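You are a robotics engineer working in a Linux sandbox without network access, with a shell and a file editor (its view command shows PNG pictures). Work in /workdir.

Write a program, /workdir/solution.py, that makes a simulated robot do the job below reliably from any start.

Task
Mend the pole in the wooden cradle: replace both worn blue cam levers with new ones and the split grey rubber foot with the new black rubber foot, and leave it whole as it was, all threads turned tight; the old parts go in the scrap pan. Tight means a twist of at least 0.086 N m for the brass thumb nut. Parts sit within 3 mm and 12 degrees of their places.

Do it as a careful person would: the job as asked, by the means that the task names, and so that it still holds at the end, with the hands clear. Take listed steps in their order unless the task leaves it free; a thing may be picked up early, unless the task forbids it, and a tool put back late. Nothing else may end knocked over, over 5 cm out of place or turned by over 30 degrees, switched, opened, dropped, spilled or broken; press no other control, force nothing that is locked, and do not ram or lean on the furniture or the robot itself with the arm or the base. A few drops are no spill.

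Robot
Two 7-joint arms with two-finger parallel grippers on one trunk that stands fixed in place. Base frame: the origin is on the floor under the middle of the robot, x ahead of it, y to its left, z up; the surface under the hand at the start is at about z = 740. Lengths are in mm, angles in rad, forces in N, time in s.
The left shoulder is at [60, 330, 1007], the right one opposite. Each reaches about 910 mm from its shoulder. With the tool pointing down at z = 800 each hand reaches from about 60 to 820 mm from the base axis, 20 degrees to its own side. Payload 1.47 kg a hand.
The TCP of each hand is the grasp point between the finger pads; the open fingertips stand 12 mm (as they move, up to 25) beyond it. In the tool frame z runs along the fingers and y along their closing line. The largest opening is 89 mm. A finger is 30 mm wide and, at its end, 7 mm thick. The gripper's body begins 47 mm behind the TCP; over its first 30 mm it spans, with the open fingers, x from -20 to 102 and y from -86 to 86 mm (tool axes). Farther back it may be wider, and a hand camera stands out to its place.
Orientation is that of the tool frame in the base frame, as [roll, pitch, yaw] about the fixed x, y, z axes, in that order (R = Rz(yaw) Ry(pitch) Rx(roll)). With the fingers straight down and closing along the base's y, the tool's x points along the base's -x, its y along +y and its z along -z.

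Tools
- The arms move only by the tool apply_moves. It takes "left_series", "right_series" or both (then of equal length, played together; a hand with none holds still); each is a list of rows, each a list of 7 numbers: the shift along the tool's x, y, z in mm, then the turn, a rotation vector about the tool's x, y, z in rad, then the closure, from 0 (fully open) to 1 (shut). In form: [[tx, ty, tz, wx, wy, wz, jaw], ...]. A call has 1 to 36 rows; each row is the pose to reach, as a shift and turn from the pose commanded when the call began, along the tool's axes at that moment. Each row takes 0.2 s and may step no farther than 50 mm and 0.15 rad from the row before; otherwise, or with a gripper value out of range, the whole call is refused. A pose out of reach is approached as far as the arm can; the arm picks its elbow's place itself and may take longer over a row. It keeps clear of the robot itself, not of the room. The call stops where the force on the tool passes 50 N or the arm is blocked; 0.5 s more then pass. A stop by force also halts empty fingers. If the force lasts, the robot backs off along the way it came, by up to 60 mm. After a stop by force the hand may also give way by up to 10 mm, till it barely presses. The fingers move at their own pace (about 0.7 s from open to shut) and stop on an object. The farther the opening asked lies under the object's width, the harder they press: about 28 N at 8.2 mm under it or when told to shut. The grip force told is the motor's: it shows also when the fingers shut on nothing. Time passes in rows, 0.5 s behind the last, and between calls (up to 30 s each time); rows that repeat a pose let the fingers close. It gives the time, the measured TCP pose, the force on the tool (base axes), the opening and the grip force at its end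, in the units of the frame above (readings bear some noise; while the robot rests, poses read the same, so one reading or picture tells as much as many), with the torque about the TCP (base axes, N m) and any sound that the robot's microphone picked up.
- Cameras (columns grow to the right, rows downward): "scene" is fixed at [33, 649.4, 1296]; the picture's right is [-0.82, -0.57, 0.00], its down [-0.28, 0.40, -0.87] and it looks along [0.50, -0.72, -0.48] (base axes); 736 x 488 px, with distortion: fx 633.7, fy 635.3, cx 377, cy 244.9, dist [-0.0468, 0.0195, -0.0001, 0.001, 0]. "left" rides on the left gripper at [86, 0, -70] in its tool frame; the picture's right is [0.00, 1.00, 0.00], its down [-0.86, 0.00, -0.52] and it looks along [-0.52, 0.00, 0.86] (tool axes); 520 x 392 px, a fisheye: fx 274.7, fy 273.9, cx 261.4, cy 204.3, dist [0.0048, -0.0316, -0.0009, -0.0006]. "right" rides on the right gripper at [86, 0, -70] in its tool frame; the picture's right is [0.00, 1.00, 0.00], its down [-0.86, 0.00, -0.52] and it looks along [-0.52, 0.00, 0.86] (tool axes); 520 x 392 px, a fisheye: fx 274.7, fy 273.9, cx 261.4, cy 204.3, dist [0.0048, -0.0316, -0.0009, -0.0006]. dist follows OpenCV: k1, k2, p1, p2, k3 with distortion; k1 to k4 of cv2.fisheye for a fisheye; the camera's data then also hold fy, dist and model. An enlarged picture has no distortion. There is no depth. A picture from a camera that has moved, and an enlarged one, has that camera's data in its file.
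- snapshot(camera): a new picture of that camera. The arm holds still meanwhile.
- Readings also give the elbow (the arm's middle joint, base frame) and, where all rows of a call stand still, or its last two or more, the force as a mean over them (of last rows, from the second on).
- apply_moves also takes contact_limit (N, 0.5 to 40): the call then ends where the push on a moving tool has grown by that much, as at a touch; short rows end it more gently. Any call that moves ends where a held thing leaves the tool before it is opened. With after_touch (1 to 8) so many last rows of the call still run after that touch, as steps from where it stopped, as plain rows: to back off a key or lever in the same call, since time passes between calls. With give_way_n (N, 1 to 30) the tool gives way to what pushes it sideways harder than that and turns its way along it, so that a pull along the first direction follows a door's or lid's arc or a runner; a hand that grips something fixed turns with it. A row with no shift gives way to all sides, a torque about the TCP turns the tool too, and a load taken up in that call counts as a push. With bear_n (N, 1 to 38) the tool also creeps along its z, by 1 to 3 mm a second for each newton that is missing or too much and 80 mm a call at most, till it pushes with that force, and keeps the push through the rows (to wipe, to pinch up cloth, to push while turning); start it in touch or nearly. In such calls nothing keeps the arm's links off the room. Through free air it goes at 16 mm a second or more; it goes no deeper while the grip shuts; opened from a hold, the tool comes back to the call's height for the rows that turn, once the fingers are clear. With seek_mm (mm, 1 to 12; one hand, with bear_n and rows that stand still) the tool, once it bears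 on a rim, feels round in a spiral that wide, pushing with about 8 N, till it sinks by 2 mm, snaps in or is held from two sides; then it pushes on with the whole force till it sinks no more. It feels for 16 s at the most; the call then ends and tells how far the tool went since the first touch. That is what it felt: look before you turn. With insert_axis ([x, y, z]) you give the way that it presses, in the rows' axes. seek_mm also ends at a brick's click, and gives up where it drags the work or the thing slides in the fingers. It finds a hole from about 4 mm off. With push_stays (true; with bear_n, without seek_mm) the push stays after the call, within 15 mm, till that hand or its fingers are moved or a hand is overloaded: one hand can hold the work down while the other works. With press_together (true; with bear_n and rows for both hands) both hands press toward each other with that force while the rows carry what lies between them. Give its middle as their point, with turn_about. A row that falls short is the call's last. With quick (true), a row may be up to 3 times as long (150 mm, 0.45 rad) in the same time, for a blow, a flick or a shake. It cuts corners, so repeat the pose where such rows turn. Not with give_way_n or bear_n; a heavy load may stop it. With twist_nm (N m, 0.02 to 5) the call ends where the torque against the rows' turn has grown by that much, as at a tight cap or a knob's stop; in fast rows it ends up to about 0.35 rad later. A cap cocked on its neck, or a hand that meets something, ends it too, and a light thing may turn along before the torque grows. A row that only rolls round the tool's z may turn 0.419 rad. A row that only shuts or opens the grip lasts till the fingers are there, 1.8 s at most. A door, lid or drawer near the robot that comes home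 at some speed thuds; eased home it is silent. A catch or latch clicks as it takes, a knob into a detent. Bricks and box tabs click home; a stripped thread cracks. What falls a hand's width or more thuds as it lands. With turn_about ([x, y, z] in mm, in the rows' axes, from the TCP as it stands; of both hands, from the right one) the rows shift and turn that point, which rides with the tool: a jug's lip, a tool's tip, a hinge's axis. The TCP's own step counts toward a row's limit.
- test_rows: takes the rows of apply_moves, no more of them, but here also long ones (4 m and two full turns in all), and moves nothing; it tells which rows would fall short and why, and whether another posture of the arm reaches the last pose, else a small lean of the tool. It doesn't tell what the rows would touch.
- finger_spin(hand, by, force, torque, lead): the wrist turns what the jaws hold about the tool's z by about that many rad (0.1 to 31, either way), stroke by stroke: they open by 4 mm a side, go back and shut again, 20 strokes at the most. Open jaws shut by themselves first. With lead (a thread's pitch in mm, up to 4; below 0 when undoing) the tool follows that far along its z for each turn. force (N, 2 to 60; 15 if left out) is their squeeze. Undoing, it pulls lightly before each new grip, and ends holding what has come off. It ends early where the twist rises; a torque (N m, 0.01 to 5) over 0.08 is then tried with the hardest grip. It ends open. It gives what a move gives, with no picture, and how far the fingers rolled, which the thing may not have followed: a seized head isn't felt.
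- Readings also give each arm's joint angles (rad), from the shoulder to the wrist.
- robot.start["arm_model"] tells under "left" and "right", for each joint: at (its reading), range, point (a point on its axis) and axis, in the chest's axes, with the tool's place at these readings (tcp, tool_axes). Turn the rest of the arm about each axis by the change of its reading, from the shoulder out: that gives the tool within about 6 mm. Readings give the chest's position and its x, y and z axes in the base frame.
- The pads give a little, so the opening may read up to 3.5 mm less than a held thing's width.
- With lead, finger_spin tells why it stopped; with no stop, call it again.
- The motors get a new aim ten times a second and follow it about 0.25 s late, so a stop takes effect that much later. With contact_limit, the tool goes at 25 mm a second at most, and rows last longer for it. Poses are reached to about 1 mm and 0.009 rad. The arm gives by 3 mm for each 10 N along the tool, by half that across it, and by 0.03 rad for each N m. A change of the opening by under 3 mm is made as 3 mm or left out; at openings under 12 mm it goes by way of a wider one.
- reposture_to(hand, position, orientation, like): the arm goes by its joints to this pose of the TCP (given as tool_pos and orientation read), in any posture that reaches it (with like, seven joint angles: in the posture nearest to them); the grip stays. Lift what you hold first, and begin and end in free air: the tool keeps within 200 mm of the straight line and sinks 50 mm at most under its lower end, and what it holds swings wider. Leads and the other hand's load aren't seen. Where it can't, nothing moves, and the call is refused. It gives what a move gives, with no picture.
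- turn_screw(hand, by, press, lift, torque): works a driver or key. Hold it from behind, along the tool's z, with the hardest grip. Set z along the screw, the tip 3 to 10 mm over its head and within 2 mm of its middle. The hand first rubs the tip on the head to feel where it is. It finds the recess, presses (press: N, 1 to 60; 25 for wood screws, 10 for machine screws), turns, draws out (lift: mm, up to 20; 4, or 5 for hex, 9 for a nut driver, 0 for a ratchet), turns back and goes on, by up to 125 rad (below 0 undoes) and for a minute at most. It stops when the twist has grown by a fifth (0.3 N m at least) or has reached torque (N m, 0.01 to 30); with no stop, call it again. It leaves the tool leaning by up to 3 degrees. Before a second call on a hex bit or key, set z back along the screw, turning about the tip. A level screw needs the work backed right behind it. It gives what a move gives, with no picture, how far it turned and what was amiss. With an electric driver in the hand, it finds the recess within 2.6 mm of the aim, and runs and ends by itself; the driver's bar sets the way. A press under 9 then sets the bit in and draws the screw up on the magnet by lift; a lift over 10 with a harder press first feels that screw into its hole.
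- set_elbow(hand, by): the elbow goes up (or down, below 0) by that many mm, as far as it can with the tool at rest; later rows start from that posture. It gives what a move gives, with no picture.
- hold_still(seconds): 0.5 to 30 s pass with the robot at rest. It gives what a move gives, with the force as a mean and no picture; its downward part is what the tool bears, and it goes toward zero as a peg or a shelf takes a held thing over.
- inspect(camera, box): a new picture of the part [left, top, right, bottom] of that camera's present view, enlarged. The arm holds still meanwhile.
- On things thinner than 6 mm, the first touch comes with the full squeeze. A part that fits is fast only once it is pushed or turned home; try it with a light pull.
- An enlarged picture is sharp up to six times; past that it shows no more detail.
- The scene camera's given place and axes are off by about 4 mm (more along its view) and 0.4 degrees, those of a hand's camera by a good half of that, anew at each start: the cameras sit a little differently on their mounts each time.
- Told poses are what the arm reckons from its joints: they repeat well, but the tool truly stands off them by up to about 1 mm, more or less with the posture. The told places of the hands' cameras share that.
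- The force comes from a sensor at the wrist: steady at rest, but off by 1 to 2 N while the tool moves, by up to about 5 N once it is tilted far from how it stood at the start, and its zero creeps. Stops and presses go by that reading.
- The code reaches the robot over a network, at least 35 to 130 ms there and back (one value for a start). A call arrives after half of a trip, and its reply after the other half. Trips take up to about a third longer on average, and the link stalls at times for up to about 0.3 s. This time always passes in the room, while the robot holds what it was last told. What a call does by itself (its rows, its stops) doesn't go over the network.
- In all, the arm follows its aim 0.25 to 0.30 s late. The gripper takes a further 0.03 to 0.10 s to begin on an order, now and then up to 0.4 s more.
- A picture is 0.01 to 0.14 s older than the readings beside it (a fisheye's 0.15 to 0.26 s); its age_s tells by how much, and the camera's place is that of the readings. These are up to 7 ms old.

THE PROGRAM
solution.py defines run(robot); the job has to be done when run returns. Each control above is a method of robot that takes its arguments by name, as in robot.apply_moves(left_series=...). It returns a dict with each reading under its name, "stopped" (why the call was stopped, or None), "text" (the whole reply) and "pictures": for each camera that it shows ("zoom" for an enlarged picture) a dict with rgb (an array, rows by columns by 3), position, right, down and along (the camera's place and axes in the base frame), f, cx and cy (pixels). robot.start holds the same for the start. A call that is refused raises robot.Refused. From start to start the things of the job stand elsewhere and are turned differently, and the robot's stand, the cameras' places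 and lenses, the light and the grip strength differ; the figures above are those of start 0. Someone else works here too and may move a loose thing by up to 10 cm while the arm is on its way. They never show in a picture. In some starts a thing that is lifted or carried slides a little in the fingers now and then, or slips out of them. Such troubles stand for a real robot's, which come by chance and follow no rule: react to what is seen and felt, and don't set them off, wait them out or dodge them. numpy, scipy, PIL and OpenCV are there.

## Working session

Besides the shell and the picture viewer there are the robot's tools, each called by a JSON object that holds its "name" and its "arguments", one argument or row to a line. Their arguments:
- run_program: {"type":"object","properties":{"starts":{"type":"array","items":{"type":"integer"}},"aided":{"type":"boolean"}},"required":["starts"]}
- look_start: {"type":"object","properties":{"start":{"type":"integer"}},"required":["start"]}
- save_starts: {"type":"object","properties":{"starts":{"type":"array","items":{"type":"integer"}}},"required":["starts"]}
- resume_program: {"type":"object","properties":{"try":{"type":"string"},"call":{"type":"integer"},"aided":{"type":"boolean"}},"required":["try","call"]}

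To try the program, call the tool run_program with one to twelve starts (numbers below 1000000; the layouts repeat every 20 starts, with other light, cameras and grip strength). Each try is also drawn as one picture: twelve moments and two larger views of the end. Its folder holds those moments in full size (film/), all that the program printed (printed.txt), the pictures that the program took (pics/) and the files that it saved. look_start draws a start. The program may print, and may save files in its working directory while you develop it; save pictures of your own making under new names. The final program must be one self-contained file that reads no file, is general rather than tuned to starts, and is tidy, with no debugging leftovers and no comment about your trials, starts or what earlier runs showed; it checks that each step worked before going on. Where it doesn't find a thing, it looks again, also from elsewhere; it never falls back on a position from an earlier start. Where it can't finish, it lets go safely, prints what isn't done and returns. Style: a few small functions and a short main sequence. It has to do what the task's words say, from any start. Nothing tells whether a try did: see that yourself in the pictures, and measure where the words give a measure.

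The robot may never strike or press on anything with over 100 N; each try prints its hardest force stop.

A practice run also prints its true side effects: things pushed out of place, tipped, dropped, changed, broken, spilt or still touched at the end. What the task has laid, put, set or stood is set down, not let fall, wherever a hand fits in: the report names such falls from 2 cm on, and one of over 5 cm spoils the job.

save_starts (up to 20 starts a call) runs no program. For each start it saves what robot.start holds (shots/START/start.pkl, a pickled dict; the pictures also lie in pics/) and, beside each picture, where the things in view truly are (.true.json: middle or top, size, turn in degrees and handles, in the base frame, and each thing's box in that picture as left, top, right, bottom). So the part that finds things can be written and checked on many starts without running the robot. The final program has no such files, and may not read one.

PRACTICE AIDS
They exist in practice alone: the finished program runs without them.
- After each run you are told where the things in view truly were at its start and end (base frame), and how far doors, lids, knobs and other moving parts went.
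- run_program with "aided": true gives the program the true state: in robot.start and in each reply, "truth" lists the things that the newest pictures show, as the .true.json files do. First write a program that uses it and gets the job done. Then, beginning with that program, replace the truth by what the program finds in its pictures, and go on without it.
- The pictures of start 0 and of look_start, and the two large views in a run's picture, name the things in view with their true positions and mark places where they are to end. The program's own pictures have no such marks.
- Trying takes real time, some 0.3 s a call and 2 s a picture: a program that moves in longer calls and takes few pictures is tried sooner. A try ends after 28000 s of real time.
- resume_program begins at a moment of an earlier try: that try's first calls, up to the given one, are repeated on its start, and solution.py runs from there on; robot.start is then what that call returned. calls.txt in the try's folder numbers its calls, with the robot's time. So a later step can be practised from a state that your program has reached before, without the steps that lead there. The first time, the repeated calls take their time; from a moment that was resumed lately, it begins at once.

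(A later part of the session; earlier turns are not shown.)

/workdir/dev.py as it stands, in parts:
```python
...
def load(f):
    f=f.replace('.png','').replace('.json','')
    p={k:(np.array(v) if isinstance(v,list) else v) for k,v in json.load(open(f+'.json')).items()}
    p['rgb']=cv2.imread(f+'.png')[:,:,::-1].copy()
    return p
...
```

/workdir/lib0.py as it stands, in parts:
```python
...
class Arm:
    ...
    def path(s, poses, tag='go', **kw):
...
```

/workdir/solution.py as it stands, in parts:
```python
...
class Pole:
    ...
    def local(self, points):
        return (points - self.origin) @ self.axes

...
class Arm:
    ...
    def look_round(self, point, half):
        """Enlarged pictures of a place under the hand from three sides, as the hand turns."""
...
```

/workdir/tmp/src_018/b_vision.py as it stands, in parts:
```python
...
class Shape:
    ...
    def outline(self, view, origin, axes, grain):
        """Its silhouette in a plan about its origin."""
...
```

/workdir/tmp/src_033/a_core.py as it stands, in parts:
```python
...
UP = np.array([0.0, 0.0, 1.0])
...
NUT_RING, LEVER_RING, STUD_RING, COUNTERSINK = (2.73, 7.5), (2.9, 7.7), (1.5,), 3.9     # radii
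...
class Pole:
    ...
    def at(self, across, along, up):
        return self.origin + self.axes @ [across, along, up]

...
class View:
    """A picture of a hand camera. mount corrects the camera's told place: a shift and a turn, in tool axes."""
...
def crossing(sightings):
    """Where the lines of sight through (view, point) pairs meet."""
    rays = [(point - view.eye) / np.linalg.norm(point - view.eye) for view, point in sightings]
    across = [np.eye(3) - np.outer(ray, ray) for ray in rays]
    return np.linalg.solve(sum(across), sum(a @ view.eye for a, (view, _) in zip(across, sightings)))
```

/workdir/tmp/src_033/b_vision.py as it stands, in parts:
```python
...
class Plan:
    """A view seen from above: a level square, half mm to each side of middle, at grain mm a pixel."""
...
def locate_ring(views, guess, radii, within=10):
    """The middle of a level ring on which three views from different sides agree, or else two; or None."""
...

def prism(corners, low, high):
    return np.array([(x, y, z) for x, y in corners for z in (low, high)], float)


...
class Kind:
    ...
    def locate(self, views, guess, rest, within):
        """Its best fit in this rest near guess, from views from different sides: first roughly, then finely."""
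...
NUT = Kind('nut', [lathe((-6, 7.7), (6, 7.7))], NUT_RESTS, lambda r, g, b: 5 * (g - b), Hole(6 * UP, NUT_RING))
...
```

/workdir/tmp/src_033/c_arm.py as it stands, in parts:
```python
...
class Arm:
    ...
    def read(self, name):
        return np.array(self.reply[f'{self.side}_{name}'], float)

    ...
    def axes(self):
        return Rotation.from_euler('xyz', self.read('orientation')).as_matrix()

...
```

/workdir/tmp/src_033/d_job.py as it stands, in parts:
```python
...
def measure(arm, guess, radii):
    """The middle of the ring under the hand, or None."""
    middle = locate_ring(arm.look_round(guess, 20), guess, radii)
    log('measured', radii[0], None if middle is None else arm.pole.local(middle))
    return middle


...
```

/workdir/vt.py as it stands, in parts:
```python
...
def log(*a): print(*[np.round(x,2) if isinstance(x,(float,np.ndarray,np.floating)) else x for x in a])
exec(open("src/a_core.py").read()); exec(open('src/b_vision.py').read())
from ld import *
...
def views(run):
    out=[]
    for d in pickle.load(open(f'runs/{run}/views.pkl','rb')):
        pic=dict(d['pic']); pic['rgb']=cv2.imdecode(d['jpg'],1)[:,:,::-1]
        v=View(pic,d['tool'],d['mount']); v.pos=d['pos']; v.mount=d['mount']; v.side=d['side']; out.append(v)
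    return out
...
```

```bash
cd /workdir && sed -n 120,146p src/d_job.py; cat > tmp/pegdev.py <<'E'
exec(open('vt.py').read())
import re, glob, os
def log(*a): pass
def cases(run):
    L=open(f'runs/{run}/log.txt').read().splitlines()
    out=[]
    for i,l in enumerate(L):
        m=re.search(r' v(\d+) examine nut',l)
        if m:
            nxt=[x for x in L[i:i+12] if 'seen nut' in x][:1]
            out.append((int(m.group(1)),l,nxt[0] if nxt else ''))
    return out
res=[]
for run in sorted(os.listdir('runs')):
    if int(run[:3])<24 or not os.path.exists(f'runs/{run}/log.txt') or not os.path.exists(f'runs/{run}/views.pkl'): continue
    C=cases(run)
    if not C: continue
    V=views(run)
    for k,l,nx in C:
        vs=V[k-2:k+1]
        # the guess: where the close-ups' middles cross
        def ray(v):
            p=v.picture; h,w=p['rgb'].shape[:2]
            return v.eye+v.axes@np.array([(w/2-p['cx'])/p['f'],(h/2-p['cy'])/p['f'],1])*100
        g=crossing([(v,ray(v)) for v in vs]); g[2]=763
        fits=[NUT.locate(vs,g,r,20) for r in NUT.rests]
        ring=None
        if fits[0].score>0.35: ring=locate_ring(vs,fits[0].at(NUT.hole.top),NUT_RING,4)
        res.append(dict(run=run,k=k,views=[(v.picture,v.tool,v.mount) for v in vs] if ring is not None or fits[1].score>0.45 else None,s=[f.score for f in fits],ring=ring,o=[f.origin for f in fits],yaw=fits[1].yaw))
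        print(run,k,np.array([f.score for f in fits]),ring,flush=True)
pickle.dump(res,open('tmp/pegcases.pkl','wb'))
E
time python3 tmp/pegdev.py > tmp/pegdev.txt 2>&1; wc -l tmp/pegdev.txt; grep ^034 tmp/pegdev.txt | head -70
```

```text
    def __init__(self, kind, place):
        self.kind, self.place, self.width, self.held = kind, place, None, None


def examine(arm, kind, guess, rests, within=20):
    """How a part of this kind lies near guess, or None."""
    arm.travel(arm.within_reach(guess), opening=JAWS)
    views = arm.look_round(guess, kind.radius + within + 5)
    fits = [kind.locate(views, guess, rest, within) for rest in rests]
    log('examine', kind.name, np.array([fit.score for fit in fits]) * 10, arm.pole.local(guess))
    if kind.hole and rests[0] is kind.rests[0] and fits[0].score > 0.35:
        top = fits[0].at(kind.hole.top)
        ring = locate_ring(views, top, kind.hole.radii, 4)
        log('hole', None if ring is None else ring - top)
        if ring is None:
            fits[0] = fits[0]._replace(score=0.0)
        else:
            rest = UPSIDE_DOWN if kind is NUT and is_countersunk(views, ring) else rests[0]
            log('upside down', rest is UPSIDE_DOWN)
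            fits[0] = Fit(fits[0].score + 0.1, fits[0].origin + ring - top, fits[0].yaw, rest)
    fit = max(fits, key=lambda fit: fit.score)
    log('seen', kind.name, fit.score, 'rest', [f is fit for f in fits].index(True), arm.pole.local(fit.origin), 'yaw', wrap(fit.yaw - arm.pole.heading))
    return fit if fit.score > 0.45 else None


def on_pole(arm, fit):
150 tmp/pegdev.txt
034_start100 20 [0.48 0.4 ] None
034_start100 23 [0.52 0.42] None
034_start100 26 [0.53 0.42] None
034_start100 29 [0.52 0.4 ] None
034_start100 32 [0.51 0.4 ] None
034_start100 35 [0.5 0.4] None
034_start100 38 [0.52 0.41] None
034_start100 41 [0.53 0.41] [411.07 212.15 764.17]
034_start102 20 [0.48 0.37] None
034_start102 23 [0.52 0.43] None
034_start102 26 [0.51 0.43] None
034_start102 29 [0.52 0.41] None
034_start102 32 [0.47 0.37] None
034_start102 35 [0.51 0.41] None
034_start102 38 [0.52 0.41] None
034_start102 41 [0.51 0.42] None
034_start104 20 [0.47 0.38] None
034_start104 23 [0.52 0.41] None
034_start104 26 [0.51 0.42] None
034_start104 29 [0.5  0.41] None
034_start104 32 [0.48 0.37] None
034_start104 35 [0.51 0.41] None
034_start104 38 [0.52 0.42] None
034_start104 41 [0.52 0.42] [456.82 309.68 759.15]
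034_start105 20 [0.48 0.39] None
034_start105 23 [0.51 0.4 ] None
034_start105 26 [0.52 0.43] [456.77 258.97 761.04]
034_start105 29 [0.51 0.4 ] None
034_start105 32 [0.49 0.37] None
034_start105 35 [0.5  0.41] None
034_start105 38 [0.51 0.42] None
034_start105 41 [0.5  0.42] [456.78 359.1  761.25]
034_start106 20 [0.48 0.39] None
034_start106 23 [0.52 0.43] [358.97 207.84 760.15]
034_start106 26 [0.53 0.44] None
034_start106 29 [0.53 0.4 ] None
034_start106 32 [0.52 0.38] None
034_start106 35 [0.52 0.41] [360.41 309.63 764.22]
034_start106 38 [0.53 0.42] None
034_start106 41 [0.54 0.42] [360.37 309.84 765.05]
034_start109 20 [0.48 0.4 ] [358.85 160.42 760.52]
034_start109 23 [0.53 0.42] None
034_start109 26 [0.54 0.42] None
034_start109 29 [0.53 0.41] None
034_start109 32 [0.5  0.37] None
034_start109 35 [0.53 0.42] None
034_start109 38 [0.53 0.41] [359.97 261.33 763.46]
034_start109 41 [0.54 0.41] [359.62 261.42 763.88]
034_start111 20 [0.48 0.39] [357.37 260.59 758.79]
034_start111 23 [0.52 0.44] None
034_start111 26 [0.53 0.42] None
034_start111 29 [0.52 0.41] None
034_start111 32 [0.49 0.36] [357.86 360.9  766.18]
034_start111 35 [0.51 0.4 ] None
034_start111 38 [0.52 0.41] None
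034_start111 41 [0.53 0.42] None
034_start123 20 [0.48 0.38] None
034_start123 23 [0.54 0.42] None
034_start123 26 [0.55 0.41] None
034_start123 29 [0.53 0.41] None
034_start123 32 [0.5  0.38] None
034_start123 35 [0.52 0.41] None
034_start123 38 [0.54 0.41] None
034_start123 41 [0.54 0.42] None
real	2m13.159s
user	2m8.666s
sys	0m1.415s
```

```bash
cd /workdir && cat > tmp/pegdev2.py <<'E'
exec(open('vt.py').read())
res=pickle.load(open('tmp/pegcases.pkl','rb'))
ims=[]
for r in res:
    if r['views'] is None: continue
    vs=[View(*v) for v in r['views']]
    o=r['ring']-6*UP if r['ring'] is not None else r['o'][1]
    gb=[];rg=[];hole=[];surr=[]
    for v in vs:
        p=Plan(v,o,22,0.4); R,G,B=p.level.transpose(2,0,1)
        gb.append(np.median((G-B)[p.distance<6])); rg.append(np.median((R-G)[p.distance<6])); surr.append(np.median((G-B)[(p.distance>14)]))
        if r['ring'] is not None:
            p=Plan(v,r['ring'],8,0.2); R=p.level[...,0]
            hole.append(np.median(R[(p.distance>4.5)&(p.distance<6.5)])-np.median(R[p.distance<1.5]))
    print(r['run'],r['k'],np.array(r['s']),'ring' if r['ring'] is not None else 'lie ','gb %.2f rg %.2f surr %.2f  Y %.2f'%(np.median(gb),np.median(rg),np.median(surr),np.median(gb)-np.median(surr)),'hole',np.array(hole))
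E
python3 tmp/pegdev2.py
```

```text
024_start46 85 [0.7  0.52] ring gb 0.61 rg 0.19 surr 0.06  Y 0.55 hole [1.11 1.14 0.92]
024_start46 91 [0.54 0.42] ring gb 0.63 rg 0.19 surr 0.07  Y 0.56 hole [1.   1.35 0.99]
024_start46 94 [0.54 0.48] ring gb 0.62 rg 0.19 surr 0.07  Y 0.55 hole [0.99 1.21 0.91]
024_start46 98 [0.7  0.52] ring gb 0.61 rg 0.18 surr 0.06  Y 0.54 hole [1.09 1.17 0.95]
024_start46 114 [0.7  0.53] ring gb 0.61 rg 0.18 surr 0.06  Y 0.55 hole [1.13 0.94 0.99]
024_start53 104 [0.73 0.55] ring gb 0.59 rg 0.17 surr 0.04  Y 0.55 hole [1.12 1.12 0.9 ]
024_start53 124 [0.73 0.56] ring gb 0.59 rg 0.17 surr 0.04  Y 0.55 hole [1.   1.09 0.89]
024_start61 95 [0.56 0.79] lie  gb 0.54 rg 0.14 surr -0.03  Y 0.56 hole []
024_start61 99 [0.72 0.55] ring gb 0.52 rg 0.15 surr -0.03  Y 0.55 hole [0.99 0.68 1.09]
024_start61 115 [0.71 0.54] ring gb 0.52 rg 0.15 surr -0.03  Y 0.55 hole [1.11 0.63 0.94]
024_start67 99 [0.68 0.51] ring gb 0.61 rg 0.18 surr 0.05  Y 0.55 hole [1.05 0.83 1.01]
024_start67 115 [0.69 0.52] ring gb 0.61 rg 0.17 surr 0.05  Y 0.56 hole [1.1  0.72 1.01]
024_start79 92 [0.55 0.43] ring gb 0.57 rg 0.16 surr 0.01  Y 0.56 hole [0.98 0.99 0.93]
024_start79 95 [0.58 0.46] ring gb 0.56 rg 0.16 surr 0.01  Y 0.55 hole [0.97 0.96 0.98]
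024_start79 99 [0.7  0.52] ring gb 0.55 rg 0.15 surr 0.00  Y 0.55 hole [1.   0.78 1.01]
024_start79 115 [0.71 0.53] ring gb 0.57 rg 0.15 surr 0.01  Y 0.56 hole [1.03 0.72 0.95]
024_start88 88 [0.68 0.51] ring gb 0.59 rg 0.17 surr 0.04  Y 0.54 hole [1.07 0.72 1.02]
024_start88 94 [0.72 0.54] ring gb 0.61 rg 0.17 surr 0.04  Y 0.57 hole [1.49 0.88 1.11]
024_start88 110 [0.69 0.49] ring gb 0.59 rg 0.17 surr 0.05  Y 0.54 hole [0.94 0.61 1.09]
025_start53 91 [0.8  0.59] ring gb 0.58 rg 0.16 surr 0.04  Y 0.53 hole [1.02 1.43 0.67]
025_start53 107 [0.73 0.55] ring gb 0.60 rg 0.17 surr 0.04  Y 0.56 hole [1.05 1.02 0.62]
025_start57 106 [0.7  0.52] ring gb 0.53 rg 0.15 surr -0.01  Y 0.54 hole [1.04 0.78 1.05]
025_start57 122 [0.72 0.54] ring gb 0.54 rg 0.15 surr -0.00  Y 0.55 hole [0.94 0.72 1.06]
025_start57 128 [0.72 0.55] ring gb 0.55 rg 0.15 surr -0.00  Y 0.55 hole [1.07 0.79 0.9 ]
025_start57 134 [0.52 0.44] ring gb 0.57 rg 0.15 surr -0.00  Y 0.58 hole [1.15 1.12 0.84]
025_start57 137 [0.54 0.48] ring gb 0.57 rg 0.16 surr -0.00  Y 0.57 hole [0.91 0.95 0.92]
025_start57 141 [0.71 0.52] ring gb 0.54 rg 0.15 surr -0.00  Y 0.55 hole [1.06 0.76 1.01]
025_start62 95 [0.67 0.5 ] ring gb 0.60 rg 0.21 surr 0.06  Y 0.55 hole [1.02 0.65 1.01]
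025_start62 111 [0.68 0.48] ring gb 0.61 rg 0.20 surr 0.06  Y 0.55 hole [1.04 0.66 0.99]
025_start62 118 [0.68 0.52] ring gb 0.62 rg 0.20 surr 0.06  Y 0.56 hole [1.06 0.66 0.89]
025_start62 124 [0.72 0.54] ring gb 0.64 rg 0.20 surr 0.06  Y 0.58 hole [1.34 0.8  1.42]
025_start79 95 [0.7  0.52] ring gb 0.55 rg 0.15 surr 0.01  Y 0.54 hole [0.99 0.77 1.  ]
025_start79 101 [0.69 0.52] ring gb 0.55 rg 0.15 surr 0.00  Y 0.54 hole [0.98 0.73 0.97]
025_start79 117 [0.71 0.54] ring gb 0.56 rg 0.15 surr 0.01  Y 0.55 hole [1.03 0.66 0.97]
025_start85 94 [0.71 0.51] ring gb 0.53 rg 0.16 surr -0.01  Y 0.54 hole [1.05 0.79 1.03]
025_start85 110 [0.72 0.54] ring gb 0.53 rg 0.16 surr -0.01  Y 0.54 hole [1.07 0.81 0.97]
025_start90 89 [0.68 0.52] ring gb 0.59 rg 0.21 surr 0.04  Y 0.54 hole [1.02 0.82 0.98]
025_start90 105 [0.7  0.54] ring gb 0.59 rg 0.20 surr 0.04  Y 0.54 hole [1.05 0.81 0.92]
025_start90 111 [0.71 0.54] ring gb 0.59 rg 0.20 surr 0.05  Y 0.54 hole [1.06 0.84 0.91]
025_start90 117 [0.71 0.55] ring gb 0.59 rg 0.20 surr 0.04  Y 0.54 hole [1.04 0.88 0.86]
026_start46 28 [0.71 0.52] ring gb 0.61 rg 0.18 surr 0.06  Y 0.55 hole [0.94 1.17 1.1 ]
026_start46 36 [0.67 0.51] ring gb 0.61 rg 0.18 surr 0.07  Y 0.54 hole [1.09 0.97 0.84]
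026_start46 40 [0.57 0.82] lie  gb 0.64 rg 0.18 surr 0.06  Y 0.57 hole []
026_start46 46 [0.59 0.83] lie  gb 0.61 rg 0.16 surr 0.06  Y 0.55 hole []
026_start46 50 [0.75 0.54] ring gb 0.64 rg 0.18 surr 0.06  Y 0.57 hole [0.87 0.87 1.22]
026_start46 54 [0.58 0.83] lie  gb 0.63 rg 0.17 surr 0.06  Y 0.57 hole []
026_start46 58 [0.69 0.51] ring gb 0.63 rg 0.18 surr 0.07  Y 0.57 hole [0.92 0.72 1.2 ]
026_start53 28 [0.7  0.51] ring gb 0.57 rg 0.16 surr 0.03  Y 0.54 hole [0.98 0.94 1.11]
026_start53 32 [0.56 0.81] lie  gb 0.60 rg 0.16 surr 0.03  Y 0.57 hole []
026_start79 28 [0.7  0.52] ring gb 0.55 rg 0.15 surr 0.00  Y 0.54 hole [0.97 0.8  0.99]
026_start79 32 [0.58 0.83] lie  gb 0.57 rg 0.14 surr 0.00  Y 0.57 hole []
026_start79 36 [0.82 0.6 ] ring gb 0.60 rg 0.16 surr 0.01  Y 0.59 hole [0.84 1.17 1.09]
026_start79 42 [0.74 0.55] ring gb 0.57 rg 0.15 surr 0.01  Y 0.56 hole [0.97 0.83 1.07]
026_start79 46 [0.58 0.82] lie  gb 0.50 rg 0.11 surr 0.01  Y 0.49 hole []
026_start79 50 [0.71 0.52] ring gb 0.56 rg 0.15 surr 0.01  Y 0.56 hole [0.97 0.74 1.04]
026_start88 28 [0.68 0.51] ring gb 0.59 rg 0.17 surr 0.04  Y 0.55 hole [1.04 0.73 1.08]
026_start88 32 [0.57 0.81] lie  gb 0.60 rg 0.14 surr 0.04  Y 0.56 hole []
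026_start88 36 [0.74 0.54] ring gb 0.59 rg 0.17 surr 0.05  Y 0.55 hole [0.91 0.85 1.08]
026_start88 42 [0.74 0.55] ring gb 0.60 rg 0.17 surr 0.05  Y 0.55 hole [0.93 0.87 1.09]
026_start88 46 [0.58 0.83] lie  gb 0.61 rg 0.16 surr 0.04  Y 0.56 hole []
026_start88 50 [0.7  0.51] ring gb 0.60 rg 0.18 surr 0.05  Y 0.55 hole [0.84 0.79 1.09]
029_start107 95 [0.81 0.53] ring gb 0.66 rg 0.25 surr 0.05  Y 0.60 hole [1.08 0.78 0.91]
029_start107 111 [0.82 0.61] ring gb 0.61 rg 0.21 surr 0.05  Y 0.55 hole [0.75 1.17 1.12]
029_start110 88 [0.69 0.5 ] ring gb 0.55 rg 0.15 surr 0.00  Y 0.55 hole [1.03 0.89 0.98]
029_start110 104 [0.71 0.53] ring gb 0.56 rg 0.14 surr 0.00  Y 0.55 hole [0.96 0.92 1.04]
029_start111 85 [0.74 0.54] ring gb 0.56 rg 0.16 surr 0.02  Y 0.53 hole [1.06 1.28 0.94]
029_start111 92 [0.63 0.44] ring gb 0.56 rg 0.16 surr 0.02  Y 0.54 hole [0.95 0.78 1.12]
029_start111 95 [0.62 0.44] ring gb 0.56 rg 0.16 surr 0.02  Y 0.54 hole [1.14 0.81 0.96]
029_start111 99 [0.68 0.49] ring gb 0.56 rg 0.16 surr 0.02  Y 0.54 hole [1.06 0.9  1.  ]
029_start111 115 [0.7  0.54] ring gb 0.57 rg 0.16 surr 0.02  Y 0.54 hole [0.95 0.9  1.09]
029_start112 85 [0.7  0.52] ring gb 0.53 rg 0.19 surr -0.01  Y 0.54 hole [0.98 0.75 1.04]
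029_start112 101 [0.72 0.53] ring gb 0.53 rg 0.18 surr -0.00  Y 0.54 hole [0.99 0.88 1.  ]
029_start113 85 [0.7  0.52] ring gb 0.57 rg 0.17 surr 0.03  Y 0.54 hole [1.08 1.07 0.94]
029_start113 101 [0.71 0.53] ring gb 0.58 rg 0.17 surr 0.03  Y 0.54 hole [0.94 1.07 1.09]
029_start114 85 [0.7  0.52] ring gb 0.55 rg 0.16 surr 0.01  Y 0.54 hole [1.11 1.01 1.08]
029_start114 101 [0.72 0.54] ring gb 0.56 rg 0.16 surr 0.01  Y 0.55 hole [1.   1.04 1.15]
034_start100 41 [0.53 0.41] ring gb 0.29 rg 0.18 surr 0.07  Y 0.23 hole [ 0.05 -0.09 -0.53]
034_start104 41 [0.52 0.42] ring gb 0.30 rg 0.18 surr 0.07  Y 0.23 hole [0.05 0.48 0.14]
034_start105 26 [0.52 0.43] ring gb 0.32 rg 0.20 surr 0.10  Y 0.22 hole [0.48 0.45 0.09]
034_start105 41 [0.5  0.42] ring gb 0.32 rg 0.20 surr 0.09  Y 0.23 hole [0.08 0.5  0.09]
034_start106 23 [0.52 0.43] ring gb 0.26 rg 0.13 surr 0.03  Y 0.23 hole [0.02 0.61 0.32]
034_start106 35 [0.52 0.41] ring gb 0.26 rg 0.12 surr 0.03  Y 0.23 hole [ 0.02  0.12 -0.51]
034_start106 41 [0.54 0.42] ring gb 0.26 rg 0.12 surr 0.03  Y 0.22 hole [ 0.04 -0.01 -0.56]
034_start109 20 [0.48 0.4 ] ring gb 0.31 rg 0.24 surr 0.09  Y 0.22 hole [0.17 0.47 0.13]
034_start109 38 [0.53 0.41] ring gb 0.31 rg 0.24 surr 0.09  Y 0.23 hole [-0.59  0.08 -0.01]
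034_start109 41 [0.54 0.41] ring gb 0.31 rg 0.24 surr 0.09  Y 0.23 hole [ 0.04 -0.05 -0.61]
034_start111 20 [0.48 0.39] ring gb 0.24 rg 0.15 surr 0.02  Y 0.21 hole [0.22 0.53 0.11]
034_start111 32 [0.49 0.36] ring gb 0.24 rg 0.15 surr 0.02  Y 0.22 hole [-0.59 -0.42 -0.14]
```

```bash
cd /workdir && python3 - <<'E'
p='src/b_vision.py'; s=open(p).read()
s=s.replace('''def prism(corners, low, high):''','''def is_brass(views, middle):
    """True if what lies at middle is as yellow as a nut. The levers' round wooden stands have a nut's outline."""
    plans = [Plan(view, middle, 6, 0.4) for view in views]
    return np.median([np.median((plan.level @ [0, 1, -1])[plan.distance < 6]) for plan in plans]) > 0.41


def prism(corners, low, high):''',1)
open(p,'w').write(s)
p='src/d_job.py'; s=open(p).read()
old='''    return fit if fit.score > 0.45 else None
'''
assert s.count(old)==1
s=s.replace(old,'''    return fit if fit.score > 0.45 and (kind is not NUT or is_brass(views, fit.origin)) else None
''')
old='''    middle = locate_ring(arm.look_round(guess, 20), guess, radii)
    log('measured', radii[0], None if middle is None else arm.pole.local(middle))
    return middle
'''
assert s.count(old)==1
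s=s.replace(old,'''    return locate_ring(arm.look_round(guess, 20), guess, radii)
''')
open(p,'w').write(s)
E
cat > tmp/pegdev3.py <<'E'
exec(open('vt.py').read())
from collections import Counter
c=Counter()
for r in pickle.load(open('tmp/pegcases.pkl','rb')):
    if r['views'] is None: continue
    o=r['ring']-6*UP if r['ring'] is not None else r['o'][1]
    c['stand' if r['run'][:3]=='034' else 'nut', bool(is_brass([View(*v) for v in r['views']],o))]+=1
print(c)
E
python3 tmp/pegdev3.py; sh mkfinal.sh; diff solution.py tmp/solution_033.py; python3 -m pyflakes solution.py 2>&1 | head; awk 'length>120' solution.py; cp solution.py tmp/solution_035.py
```

```text
Counter({('nut', True): 76, ('stand', False): 12})
240,245d239
< def is_brass(views, middle):
<     """True if what lies at middle is as yellow as a nut. The levers' round wooden stands have a nut's outline."""
<     plans = [Plan(view, middle, 6, 0.4) for view in views]
<     return np.median([np.median((plan.level @ [0, 1, -1])[plan.distance < 6]) for plan in plans]) > 0.41
< 
< 
697c691
<     return fit if fit.score > 0.45 and (kind is not NUT or is_brass(views, fit.origin)) else None
---
>     return fit if fit.score > 0.45 else None
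854c848,849
<     return locate_ring(arm.look_round(guess, 20), guess, radii)
---
>     middle = locate_ring(arm.look_round(guess, 20), guess, radii)
>     return middle
python3.13: No module named pyflakes
```

{"name": "run_program", "arguments": {
  "starts": [125,126,127,128,129,130,131,132,133,134,123]
}}

```text
start 125: the program ran to its end; ended at 1464 s after 875 calls; force stops 0; side effects: none; picture: runs/035_start125/film.png
truly, at the start (base frame, mm): white cam lever middle [460.0, 378.0, 770.0], turned -90.0 degrees; white cam lever middle [460.0, 278.0, 770.0], turned -90.0 degrees; brass thumb nut middle [536.0, 170.0, 805.0], turned -90.0 degrees; brass thumb nut middle [536.0, 95.0, 805.0], turned -90.0 degrees; black rubber foot middle [458.0, 60.0, 767.0], turned -90.0 degrees; worn blue cam lever middle [538.0, 188.0, 799.0], turned -90.0 degrees; worn blue cam lever middle [538.0, 113.0, 799.0], turned -90.0 degrees; split grey rubber foot middle [558.0, -34.0, 787.0], turned 180.0 degrees; scrap pan middle [501.0, -152.0, 773.0], turned 84.0 degrees; teal hire pole middle [550.0, 285.0, 793.0], turned -90.0 degrees; pole service board middle [508.0, 190.0, 769.0], turned -90.0 degrees; pole leaflet middle [829.0, 179.0, 873.0], turned -71.0 degrees
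truly, at the end (base frame, mm): white cam lever middle [538.0, 190.0, 799.0], turned -92.0 degrees; white cam lever middle [538.0, 114.0, 799.0], turned -93.0 degrees; brass thumb nut middle [536.0, 171.0, 805.0], turned -53.0 degrees; brass thumb nut middle [536.0, 96.0, 805.0], turned -47.0 degrees; black rubber foot middle [557.0, -33.0, 787.0], turned -180.0 degrees; worn blue cam lever middle [488.0, -158.0, 768.0], turned 107.0 degrees; worn blue cam lever middle [470.0, -157.0, 768.0], turned 97.0 degrees; split grey rubber foot middle [524.0, -153.0, 769.0], turned 161.0 degrees; scrap pan middle [501.0, -154.0, 773.0], turned 84.0 degrees; teal hire pole middle [550.0, 286.0, 793.0], turned -90.0 degrees; green hiking shorts middle [579.0, -492.0, 773.0], its own corners (two of the hem, then the upper outer ends) [[531.0, -482.0, 741.0], [537.0, -599.0, 741.0], [646.0, -614.0, 745.0], [672.0, -465.0, 743.0]], the middle of its top edge [601.0, -569.0, 741.0], 19% lying open; pole service board middle [508.0, 190.0, 769.0], turned -90.0 degrees

start 126: the program ran to its end; ended at 1492 s after 914 calls; force stops 0; side effects: none; picture: runs/035_start126/film.png
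truly, at the start (base frame, mm): white cam lever middle [360.0, 328.0, 770.0], turned -90.0 degrees; white cam lever middle [360.0, 228.0, 770.0], turned -90.0 degrees; brass thumb nut middle [436.0, 120.0, 805.0], turned -90.0 degrees; brass thumb nut middle [436.0, 45.0, 805.0], turned -90.0 degrees; black rubber foot middle [358.0, 10.0, 767.0], turned -90.0 degrees; worn blue cam lever middle [438.0, 138.0, 799.0], turned -90.0 degrees; worn blue cam lever middle [438.0, 63.0, 799.0], turned -90.0 degrees; split grey rubber foot middle [458.0, -84.0, 787.0], turned 180.0 degrees; scrap pan middle [289.0, -175.0, 770.0], turned -75.0 degrees; teal hire pole middle [450.0, 235.0, 793.0], turned -90.0 degrees; pole service board middle [408.0, 140.0, 769.0], turned -90.0 degrees; pole leaflet middle [735.0, 200.0, 873.0], turned -101.0 degrees
truly, at the end (base frame, mm): white cam lever middle [438.0, 139.0, 799.0], turned -92.0 degrees; white cam lever middle [438.0, 64.0, 799.0], turned -93.0 degrees; brass thumb nut middle [436.0, 121.0, 805.0], turned 30.0 degrees; brass thumb nut middle [436.0, 46.0, 805.0], turned -54.0 degrees; black rubber foot middle [458.0, -83.0, 787.0], turned -180.0 degrees; worn blue cam lever middle [261.0, -176.0, 758.0], turned 88.0 degrees; worn blue cam lever middle [251.0, -179.0, 755.0], turned 100.0 degrees; split grey rubber foot middle [276.0, -169.0, 763.0], turned -20.0 degrees; scrap pan middle [294.0, -178.0, 771.0], turned -76.0 degrees; teal hire pole middle [450.0, 236.0, 793.0], turned -90.0 degrees; green hiking shorts middle [479.0, -542.0, 773.0], its own corners (two of the hem, then the upper outer ends) [[431.0, -532.0, 741.0], [437.0, -649.0, 741.0], [546.0, -664.0, 745.0], [572.0, -515.0, 743.0]], the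 middle of its top edge [501.0, -619.0, 741.0], 19% lying open; pole service board middle [408.0, 140.0, 769.0], turned -90.0 degrees

start 127: the program ran to its end; ended at 1526 s after 899 calls; force stops 0; side effects: none; picture: runs/035_start127/film.png
truly, at the start (base frame, mm): white cam lever middle [410.0, 378.0, 770.0], turned -90.0 degrees; white cam lever middle [410.0, 278.0, 770.0], turned -90.0 degrees; brass thumb nut middle [486.0, 170.0, 805.0], turned -90.0 degrees; brass thumb nut middle [486.0, 95.0, 805.0], turned -90.0 degrees; black rubber foot middle [408.0, 60.0, 767.0], turned -90.0 degrees; worn blue cam lever middle [488.0, 188.0, 799.0], turned -90.0 degrees; worn blue cam lever middle [488.0, 113.0, 799.0], turned -90.0 degrees; split grey rubber foot middle [508.0, -34.0, 787.0], turned 180.0 degrees; scrap pan middle [344.0, -126.0, 771.0], turned 95.0 degrees; teal hire pole middle [500.0, 285.0, 793.0], turned -90.0 degrees; pole service board middle [458.0, 190.0, 769.0], turned -90.0 degrees; pole leaflet middle [711.0, 237.0, 873.0], turned -99.0 degrees
truly, at the end (base frame, mm): white cam lever middle [488.0, 189.0, 799.0], turned -92.0 degrees; white cam lever middle [489.0, 114.0, 799.0], turned -93.0 degrees; brass thumb nut middle [486.0, 171.0, 805.0], turned -50.0 degrees; brass thumb nut middle [487.0, 96.0, 805.0], turned -58.0 degrees; black rubber foot middle [508.0, -33.0, 787.0], turned -180.0 degrees; worn blue cam lever middle [314.0, -124.0, 758.0], turned 89.0 degrees; worn blue cam lever middle [305.0, -132.0, 755.0], turned 99.0 degrees; split grey rubber foot middle [327.0, -123.0, 763.0], turned -23.0 degrees; scrap pan middle [349.0, -131.0, 772.0], turned 97.0 degrees; teal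 hire pole middle [501.0, 286.0, 793.0], turned -90.0 degrees; green hiking shorts middle [529.0, -492.0, 773.0], its own corners (two of the hem, then the upper outer ends) [[481.0, -482.0, 741.0], [487.0, -599.0, 741.0], [596.0, -614.0, 745.0], [622.0, -465.0, 743.0]], the middle of its top edge [551.0, -569.0, 741.0], 19% lying open; pole service board middle [458.0, 190.0, 769.0], turned -90.0 degrees

start 128: the program ran to its end; ended at 1451 s after 866 calls; force stops 0; side effects: none; picture: runs/035_start128/film.png
truly, at the start (base frame, mm): white cam lever middle [510.0, 378.0, 770.0], turned -90.0 degrees; white cam lever middle [510.0, 278.0, 770.0], turned -90.0 degrees; brass thumb nut middle [586.0, 170.0, 805.0], turned -90.0 degrees; brass thumb nut middle [586.0, 95.0, 805.0], turned -90.0 degrees; black rubber foot middle [508.0, 60.0, 767.0], turned -90.0 degrees; worn blue cam lever middle [588.0, 188.0, 799.0], turned -90.0 degrees; worn blue cam lever middle [588.0, 113.0, 799.0], turned -90.0 degrees; split grey rubber foot middle [608.0, -34.0, 787.0], turned 180.0 degrees; scrap pan middle [486.0, -157.0, 773.0], turned -41.0 degrees; teal hire pole middle [600.0, 285.0, 793.0], turned -90.0 degrees; pole service board middle [558.0, 190.0, 769.0], turned -90.0 degrees
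truly, at the end (base frame, mm): white cam lever middle [588.0, 188.0, 799.0], turned -92.0 degrees; white cam lever middle [588.0, 113.0, 799.0], turned -93.0 degrees; brass thumb nut middle [586.0, 170.0, 805.0], turned -54.0 degrees; brass thumb nut middle [586.0, 95.0, 805.0], turned -45.0 degrees; black rubber foot middle [607.0, -34.0, 787.0], turned -180.0 degrees; worn blue cam lever middle [477.0, -161.0, 768.0], turned 103.0 degrees; worn blue cam lever middle [459.0, -162.0, 768.0], turned 97.0 degrees; split grey rubber foot middle [516.0, -159.0, 769.0], turned 162.0 degrees; scrap pan middle [489.0, -160.0, 773.0], turned -41.0 degrees; teal hire pole middle [600.0, 285.0, 793.0], turned -90.0 degrees; green hiking shorts middle [629.0, -492.0, 773.0], its own corners (two of the hem, then the upper outer ends) [[581.0, -482.0, 741.0], [587.0, -599.0, 741.0], [696.0, -614.0, 745.0], [722.0, -465.0, 743.0]], the middle of its top edge [651.0, -569.0, 741.0], 19% lying open; pole service board middle [558.0, 190.0, 769.0], turned -90.0 degrees

start 129: the program ran to its end; ended at 1431 s after 865 calls; force stops 0; side effects: none; picture: runs/035_start129/film.png
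truly, at the start (base frame, mm): white cam lever middle [360.0, 278.0, 770.0], turned -90.0 degrees; white cam lever middle [360.0, 178.0, 770.0], turned -90.0 degrees; brass thumb nut middle [436.0, 70.0, 805.0], turned -90.0 degrees; brass thumb nut middle [436.0, -5.0, 805.0], turned -90.0 degrees; black rubber foot middle [358.0, -40.0, 767.0], turned -90.0 degrees; worn blue cam lever middle [438.0, 88.0, 799.0], turned -90.0 degrees; worn blue cam lever middle [438.0, 13.0, 799.0], turned -90.0 degrees; split grey rubber foot middle [458.0, -134.0, 787.0], turned 180.0 degrees; scrap pan middle [298.0, -232.0, 772.0], turned -121.0 degrees; teal hire pole middle [450.0, 185.0, 793.0], turned -90.0 degrees; pole service board middle [408.0, 90.0, 769.0], turned -90.0 degrees; pole leaflet middle [765.0, 154.0, 873.0], turned -99.0 degrees
truly, at the end (base frame, mm): white cam lever middle [438.0, 88.0, 799.0], turned -92.0 degrees; white cam lever middle [439.0, 13.0, 799.0], turned -93.0 degrees; brass thumb nut middle [436.0, 70.0, 805.0], turned -40.0 degrees; brass thumb nut middle [436.0, -5.0, 805.0], turned -48.0 degrees; black rubber foot middle [458.0, -134.0, 787.0], turned -180.0 degrees; worn blue cam lever middle [266.0, -227.0, 758.0], turned 84.0 degrees; worn blue cam lever middle [256.0, -229.0, 756.0], turned 96.0 degrees; split grey rubber foot middle [282.0, -221.0, 764.0], turned -24.0 degrees; scrap pan middle [299.0, -232.0, 773.0], turned -122.0 degrees; green hiking shorts middle [479.0, -592.0, 773.0], its own corners (two of the hem, then the upper outer ends) [[432.0, -582.0, 741.0], [437.0, -699.0, 741.0], [546.0, -714.0, 745.0], [572.0, -565.0, 743.0]], the middle of its top edge [501.0, -669.0, 741.0], 19% lying open; teal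 hire pole middle [450.0, 185.0, 793.0], turned -90.0 degrees

start 130: the program ran to its end; ended at 1464 s after 886 calls; force stops 0; side effects: none; picture: runs/035_start130/film.png
truly, at the start (base frame, mm): white cam lever middle [460.0, 328.0, 770.0], turned -90.0 degrees; white cam lever middle [460.0, 228.0, 770.0], turned -90.0 degrees; brass thumb nut middle [536.0, 120.0, 805.0], turned -90.0 degrees; brass thumb nut middle [536.0, 45.0, 805.0], turned -90.0 degrees; black rubber foot middle [458.0, 10.0, 767.0], turned -90.0 degrees; worn blue cam lever middle [538.0, 138.0, 799.0], turned -90.0 degrees; worn blue cam lever middle [538.0, 63.0, 799.0], turned -90.0 degrees; split grey rubber foot middle [558.0, -84.0, 787.0], turned 180.0 degrees; scrap pan middle [409.0, -201.0, 773.0], turned 136.0 degrees; pole service board middle [508.0, 140.0, 769.0], turned -90.0 degrees; teal hire pole middle [550.0, 235.0, 793.0], turned -90.0 degrees; pole leaflet middle [808.0, 86.0, 873.0], turned -97.0 degrees
truly, at the end (base frame, mm): white cam lever middle [538.0, 139.0, 799.0], turned -92.0 degrees; white cam lever middle [538.0, 64.0, 799.0], turned -93.0 degrees; brass thumb nut middle [536.0, 121.0, 805.0], turned -27.0 degrees; brass thumb nut middle [536.0, 46.0, 805.0], turned 27.0 degrees; black rubber foot middle [558.0, -83.0, 787.0], turned 180.0 degrees; worn blue cam lever middle [365.0, -200.0, 758.0], turned 82.0 degrees; worn blue cam lever middle [355.0, -202.0, 756.0], turned 95.0 degrees; split grey rubber foot middle [380.0, -197.0, 764.0], turned -29.0 degrees; scrap pan middle [398.0, -204.0, 772.0], turned 136.0 degrees; teal hire pole middle [550.0, 236.0, 793.0], turned -90.0 degrees; green hiking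 shorts middle [579.0, -542.0, 773.0], its own corners (two of the hem, then the upper outer ends) [[531.0, -532.0, 741.0], [537.0, -649.0, 741.0], [646.0, -664.0, 745.0], [672.0, -515.0, 743.0]], the middle of its top edge [601.0, -619.0, 741.0], 19% lying open

start 131: the program ran to its end; ended at 1507 s after 878 calls; force stops 0; side effects: none; picture: runs/035_start131/film.png
truly, at the start (base frame, mm): white cam lever middle [360.0, 378.0, 770.0], turned -90.0 degrees; white cam lever middle [360.0, 278.0, 770.0], turned -90.0 degrees; brass thumb nut middle [436.0, 170.0, 805.0], turned -90.0 degrees; brass thumb nut middle [436.0, 95.0, 805.0], turned -90.0 degrees; black rubber foot middle [358.0, 60.0, 767.0], turned -90.0 degrees; worn blue cam lever middle [438.0, 188.0, 799.0], turned -90.0 degrees; worn blue cam lever middle [438.0, 113.0, 799.0], turned -90.0 degrees; split grey rubber foot middle [458.0, -34.0, 787.0], turned 180.0 degrees; scrap pan middle [344.0, -228.0, 773.0], turned -171.0 degrees; teal hire pole middle [451.0, 285.0, 793.0], turned -90.0 degrees; pole service board middle [408.0, 190.0, 769.0], turned -90.0 degrees; pole leaflet middle [680.0, 170.0, 873.0], turned -76.0 degrees
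truly, at the end (base frame, mm): white cam lever middle [439.0, 188.0, 799.0], turned -92.0 degrees; white cam lever middle [439.0, 113.0, 799.0], turned -93.0 degrees; brass thumb nut middle [437.0, 171.0, 805.0], turned -53.0 degrees; brass thumb nut middle [437.0, 96.0, 805.0], turned -52.0 degrees; black rubber foot middle [459.0, -33.0, 787.0], turned -180.0 degrees; worn blue cam lever middle [334.0, -225.0, 768.0], turned 95.0 degrees; worn blue cam lever middle [318.0, -226.0, 768.0], turned 96.0 degrees; split grey rubber foot middle [372.0, -225.0, 769.0], turned 161.0 degrees; scrap pan middle [348.0, -229.0, 773.0], turned -170.0 degrees; teal hire pole middle [451.0, 285.0, 793.0], turned -90.0 degrees; green hiking shorts middle [479.0, -493.0, 773.0], its own corners (two of the hem, then the upper outer ends) [[431.0, -483.0, 741.0], [437.0, -600.0, 741.0], [546.0, -614.0, 745.0], [572.0, -465.0, 743.0]], the middle of its top edge [500.0, -569.0, 741.0], 19% lying open; pole service board middle [408.0, 190.0, 769.0], turned -90.0 degrees

start 132: the program ran to its end; ended at 1470 s after 880 calls; force stops 0; side effects: none; picture: runs/035_start132/film.png
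truly, at the start (base frame, mm): white cam lever middle [510.0, 278.0, 770.0], turned -90.0 degrees; white cam lever middle [510.0, 178.0, 770.0], turned -90.0 degrees; brass thumb nut middle [586.0, 70.0, 805.0], turned -90.0 degrees; brass thumb nut middle [586.0, -5.0, 805.0], turned -90.0 degrees; black rubber foot middle [508.0, -40.0, 767.0], turned -90.0 degrees; worn blue cam lever middle [588.0, 88.0, 799.0], turned -90.0 degrees; worn blue cam lever middle [588.0, 13.0, 799.0], turned -90.0 degrees; split grey rubber foot middle [608.0, -134.0, 787.0], turned 180.0 degrees; scrap pan middle [570.0, -258.0, 773.0], turned -152.0 degrees; teal hire pole middle [600.0, 185.0, 793.0], turned -90.0 degrees; pole service board middle [558.0, 90.0, 769.0], turned -90.0 degrees
truly, at the end (base frame, mm): white cam lever middle [589.0, 88.0, 799.0], turned -92.0 degrees; white cam lever middle [589.0, 13.0, 799.0], turned -93.0 degrees; brass thumb nut middle [587.0, 70.0, 805.0], turned -43.0 degrees; brass thumb nut middle [587.0, -5.0, 805.0], turned -43.0 degrees; black rubber foot middle [608.0, -134.0, 787.0], turned -180.0 degrees; worn blue cam lever middle [560.0, -255.0, 768.0], turned 93.0 degrees; worn blue cam lever middle [543.0, -254.0, 768.0], turned 96.0 degrees; split grey rubber foot middle [597.0, -259.0, 769.0], turned 161.0 degrees; scrap pan middle [573.0, -259.0, 773.0], turned -152.0 degrees; teal hire pole middle [601.0, 185.0, 793.0], turned -90.0 degrees; green hiking shorts middle [629.0, -592.0, 773.0], its own corners (two of the hem, then the upper outer ends) [[582.0, -582.0, 741.0], [587.0, -699.0, 741.0], [696.0, -714.0, 745.0], [722.0, -565.0, 743.0]], the middle of its top edge [651.0, -669.0, 741.0], 19% lying open

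start 133: the program ran to its end; ended at 1462 s after 867 calls; force stops 0; side effects: none; picture: runs/035_start133/film.png
truly, at the start (base frame, mm): white cam lever middle [410.0, 328.0, 770.0], turned -90.0 degrees; white cam lever middle [410.0, 228.0, 770.0], turned -90.0 degrees; brass thumb nut middle [486.0, 120.0, 805.0], turned -90.0 degrees; brass thumb nut middle [486.0, 45.0, 805.0], turned -90.0 degrees; black rubber foot middle [408.0, 10.0, 767.0], turned -90.0 degrees; worn blue cam lever middle [488.0, 138.0, 799.0], turned -90.0 degrees; worn blue cam lever middle [488.0, 63.0, 799.0], turned -90.0 degrees; split grey rubber foot middle [508.0, -84.0, 787.0], turned 180.0 degrees; scrap pan middle [401.0, -251.0, 773.0], turned -14.0 degrees; teal hire pole middle [501.0, 235.0, 793.0], turned -90.0 degrees; pole service board middle [458.0, 140.0, 769.0], turned -90.0 degrees
truly, at the end (base frame, mm): white cam lever middle [488.0, 137.0, 799.0], turned -92.0 degrees; white cam lever middle [488.0, 62.0, 799.0], turned -93.0 degrees; brass thumb nut middle [486.0, 119.0, 805.0], turned -49.0 degrees; brass thumb nut middle [486.0, 44.0, 805.0], turned -47.0 degrees; black rubber foot middle [507.0, -85.0, 787.0], turned -180.0 degrees; worn blue cam lever middle [392.0, -253.0, 768.0], turned 109.0 degrees; worn blue cam lever middle [372.0, -253.0, 768.0], turned 94.0 degrees; split grey rubber foot middle [429.0, -249.0, 769.0], turned 161.0 degrees; scrap pan middle [404.0, -252.0, 773.0], turned -14.0 degrees; teal hire pole middle [500.0, 234.0, 793.0], turned -90.0 degrees; green hiking shorts middle [529.0, -543.0, 773.0], its own corners (two of the hem, then the upper outer ends) [[481.0, -533.0, 741.0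], [487.0, -650.0, 741.0], [596.0, -664.0, 745.0], [622.0, -515.0, 743.0]], the middle of its top edge [550.0, -619.0, 741.0], 19% lying open; pole service board middle [458.0, 141.0, 769.0], turned -90.0 degrees

start 134: the program ran to its end; ended at 1538 s after 906 calls; force stops 0; side effects: none; picture: runs/035_start134/film.png
truly, at the start (base frame, mm): white cam lever middle [510.0, 228.0, 770.0], turned -90.0 degrees; white cam lever middle [510.0, 128.0, 770.0], turned -90.0 degrees; brass thumb nut middle [586.0, 20.0, 805.0], turned -90.0 degrees; brass thumb nut middle [586.0, -55.0, 805.0], turned -90.0 degrees; black rubber foot middle [508.0, -90.0, 767.0], turned -90.0 degrees; worn blue cam lever middle [588.0, 38.0, 799.0], turned -90.0 degrees; worn blue cam lever middle [588.0, -37.0, 799.0], turned -90.0 degrees; split grey rubber foot middle [608.0, -184.0, 787.0], turned 180.0 degrees; scrap pan middle [456.0, -387.0, 773.0], turned 18.0 degrees; teal hire pole middle [601.0, 135.0, 793.0], turned -90.0 degrees; pole service board middle [558.0, 40.0, 769.0], turned -90.0 degrees
truly, at the end (base frame, mm): white cam lever middle [588.0, 38.0, 799.0], turned -92.0 degrees; white cam lever middle [589.0, -37.0, 799.0], turned -93.0 degrees; brass thumb nut middle [587.0, 20.0, 805.0], turned -45.0 degrees; brass thumb nut middle [587.0, -55.0, 805.0], turned -50.0 degrees; black rubber foot middle [608.0, -184.0, 787.0], turned 180.0 degrees; worn blue cam lever middle [443.0, -381.0, 768.0], turned 93.0 degrees; worn blue cam lever middle [418.0, -380.0, 768.0], turned 98.0 degrees; split grey rubber foot middle [480.0, -383.0, 769.0], turned 162.0 degrees; scrap pan middle [457.0, -387.0, 773.0], turned 15.0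 degrees; green hiking shorts middle [629.0, -643.0, 773.0], its own corners (two of the hem, then the upper outer ends) [[581.0, -633.0, 741.0], [587.0, -750.0, 741.0], [696.0, -764.0, 745.0], [722.0, -615.0, 743.0]], the middle of its top edge [650.0, -719.0, 741.0], 19% lying open

start 123: the program ran to its end; ended at 1510 s after 926 calls; force stops 0; side effects: none; picture: runs/035_start123/film.png
truly, at the start (base frame, mm): white cam lever middle [460.0, 228.0, 770.0], turned -90.0 degrees; white cam lever middle [460.0, 128.0, 770.0], turned -90.0 degrees; brass thumb nut middle [536.0, 20.0, 805.0], turned -90.0 degrees; brass thumb nut middle [536.0, -55.0, 805.0], turned -90.0 degrees; black rubber foot middle [458.0, -90.0, 767.0], turned -90.0 degrees; worn blue cam lever middle [538.0, 38.0, 799.0], turned -90.0 degrees; worn blue cam lever middle [538.0, -37.0, 799.0], turned -90.0 degrees; split grey rubber foot middle [558.0, -184.0, 787.0], turned 180.0 degrees; scrap pan middle [469.0, -354.0, 773.0], turned 8.0 degrees; teal hire pole middle [550.0, 135.0, 793.0], turned -90.0 degrees; pole service board middle [508.0, 40.0, 769.0], turned -90.0 degrees
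truly, at the end (base frame, mm): white cam lever middle [538.0, 39.0, 799.0], turned -92.0 degrees; white cam lever middle [539.0, -36.0, 799.0], turned -93.0 degrees; brass thumb nut middle [536.0, -54.0, 805.0], turned -45.0 degrees; brass thumb nut middle [536.0, 21.0, 805.0], turned -42.0 degrees; black rubber foot middle [558.0, -183.0, 787.0], turned -180.0 degrees; worn blue cam lever middle [457.0, -357.0, 768.0], turned 95.0 degrees; worn blue cam lever middle [439.0, -354.0, 768.0], turned 96.0 degrees; split grey rubber foot middle [496.0, -357.0, 769.0], turned 162.0 degrees; scrap pan middle [471.0, -357.0, 773.0], turned 7.0 degrees; green hiking shorts middle [579.0, -642.0, 773.0], its own corners (two of the hem, then the upper outer ends) [[532.0, -632.0, 741.0], [537.0, -749.0, 741.0], [646.0, -764.0, 745.0], [672.0, -615.0, 743.0]], the middle of its top edge [601.0, -719.0, 741.0], 19% lying open; teal hire pole middle [550.0, 136.0, 793.0], turned -90.0 degrees
```

```bash
cd /workdir && cmp solution.py tmp/solution_035.py && echo same && rm -rf tmp/src_035 && cp -r src tmp/src_035; for x in runs/035_*; do cmp $x/solution.py solution.py; echo "$x printed: $(cat $x/printed.txt)"; done; python3 - <<'E'
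import difflib
def L(n): 
    r=[l.split() for l in open(f'runs/035_start{n}/calls.txt')]
    return [x[3] for x in r],[x[1] for x in r]
a,ta=L(129)
for n in (125,126,127,128,130,131,132,133,134,123):
    b,tb=L(n)
    print(n,'inspect',b.count('inspect'),'snapshot',b.count('snapshot'),'(ref',a.count('inspect'),a.count('snapshot'),')')
    for op,i1,i2,j1,j2 in difflib.SequenceMatcher(None,a,b,autojunk=False).get_opcodes():
        if op!='equal' and (j2-j1)-(i2-i1)>=6:
            print('  ',op,j1,j2,tb[j1],''.join(x[0] for x in b[j1:j2]))
E
grep -nE "log\(|log_|pickle|open\(|truth|imwrite" solution.py | grep -v np.log
```

```text
same
runs/035_start123 printed: 
runs/035_start125 printed: 
runs/035_start126 printed: 
runs/035_start127 printed: 
runs/035_start128 printed: 
runs/035_start129 printed: 
runs/035_start130 printed: 
runs/035_start131 printed: 
runs/035_start132 printed: 
runs/035_start133 printed: 
runs/035_start134 printed: 
125 inspect 112 snapshot 11 (ref 112 11 )
   insert 853 865 1434.6 aaaaaaaaaaaa
126 inspect 115 snapshot 11 (ref 112 11 )
   insert 166 211 333.8 aaaaaiaiaiaaaaaaaaaaaaaaaaaaaaaaaaaaaaaaaaaaa
127 inspect 112 snapshot 11 (ref 112 11 )
   replace 545 562 987.0 aaaaaaaaaaaaaaaaa
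   replace 710 718 1238.7 aaaaaaaa
   insert 878 889 1496.6 aaaaaaaaaaa
128 inspect 112 snapshot 11 (ref 112 11 )
130 inspect 115 snapshot 11 (ref 112 11 )
   insert 69 81 154.9 aaaaaaaiaiai
   insert 639 791 1082.2 aiaiaiaaiaiaiaaaaaaaaiaaaaaaaaaaaaaaaaaaaaiaiaiaaaaaaaaaaaaaaaaaaaaaaaaaaaiaiaiaaaaaaaaaaaaaaaaaaaaaaaaaaaaaaaaaaaaaaaaaaaaaaaaaaaaaaaaaaaaaaaaaiaiaiaaa
131 inspect 112 snapshot 11 (ref 112 11 )
   replace 551 559 1003.6 aaaaaaaa
   insert 862 868 1483.4 aaaaaa
132 inspect 112 snapshot 11 (ref 112 11 )
   insert 861 870 1443.3 aaaaaaaaa
133 inspect 112 snapshot 11 (ref 112 11 )
   insert 847 857 1434.5 aaaaaaaaaa
134 inspect 118 snapshot 12 (ref 112 11 )
   insert 335 402 680.1 aiaiaiaaiaiaiaaaaaaaaiaaaaaaaaaaaaaaaaaaaaaaaaaaaaaaaaaaaaaaiaiaiaa
   insert 510 520 906.5 iaiaiaaaaa
   insert 545 634 982.5 aaaaaaaaaaaaaaaaaaaaaaaaaaaaaaaaaaaaaaaaaaaaaaaaaaaaaaaaaaaaaaaaaaaaaaaaaaaaaaaaaiaiaiaaa
   insert 846 876 1439.6 iaiaiasaaiaiaiaaaaaaaaaaaaaaaa
123 inspect 121 snapshot 13 (ref 112 11 )
   insert 475 501 833.3 aaiaiaiaaaaaaaaiaiaiarasar
   insert 659 668 1104.1 saaiaiaia
   replace 731 739 1224.7 aaaaaaaa
   insert 901 916 1477.5 aaaaaaaaaaaaaaa
```

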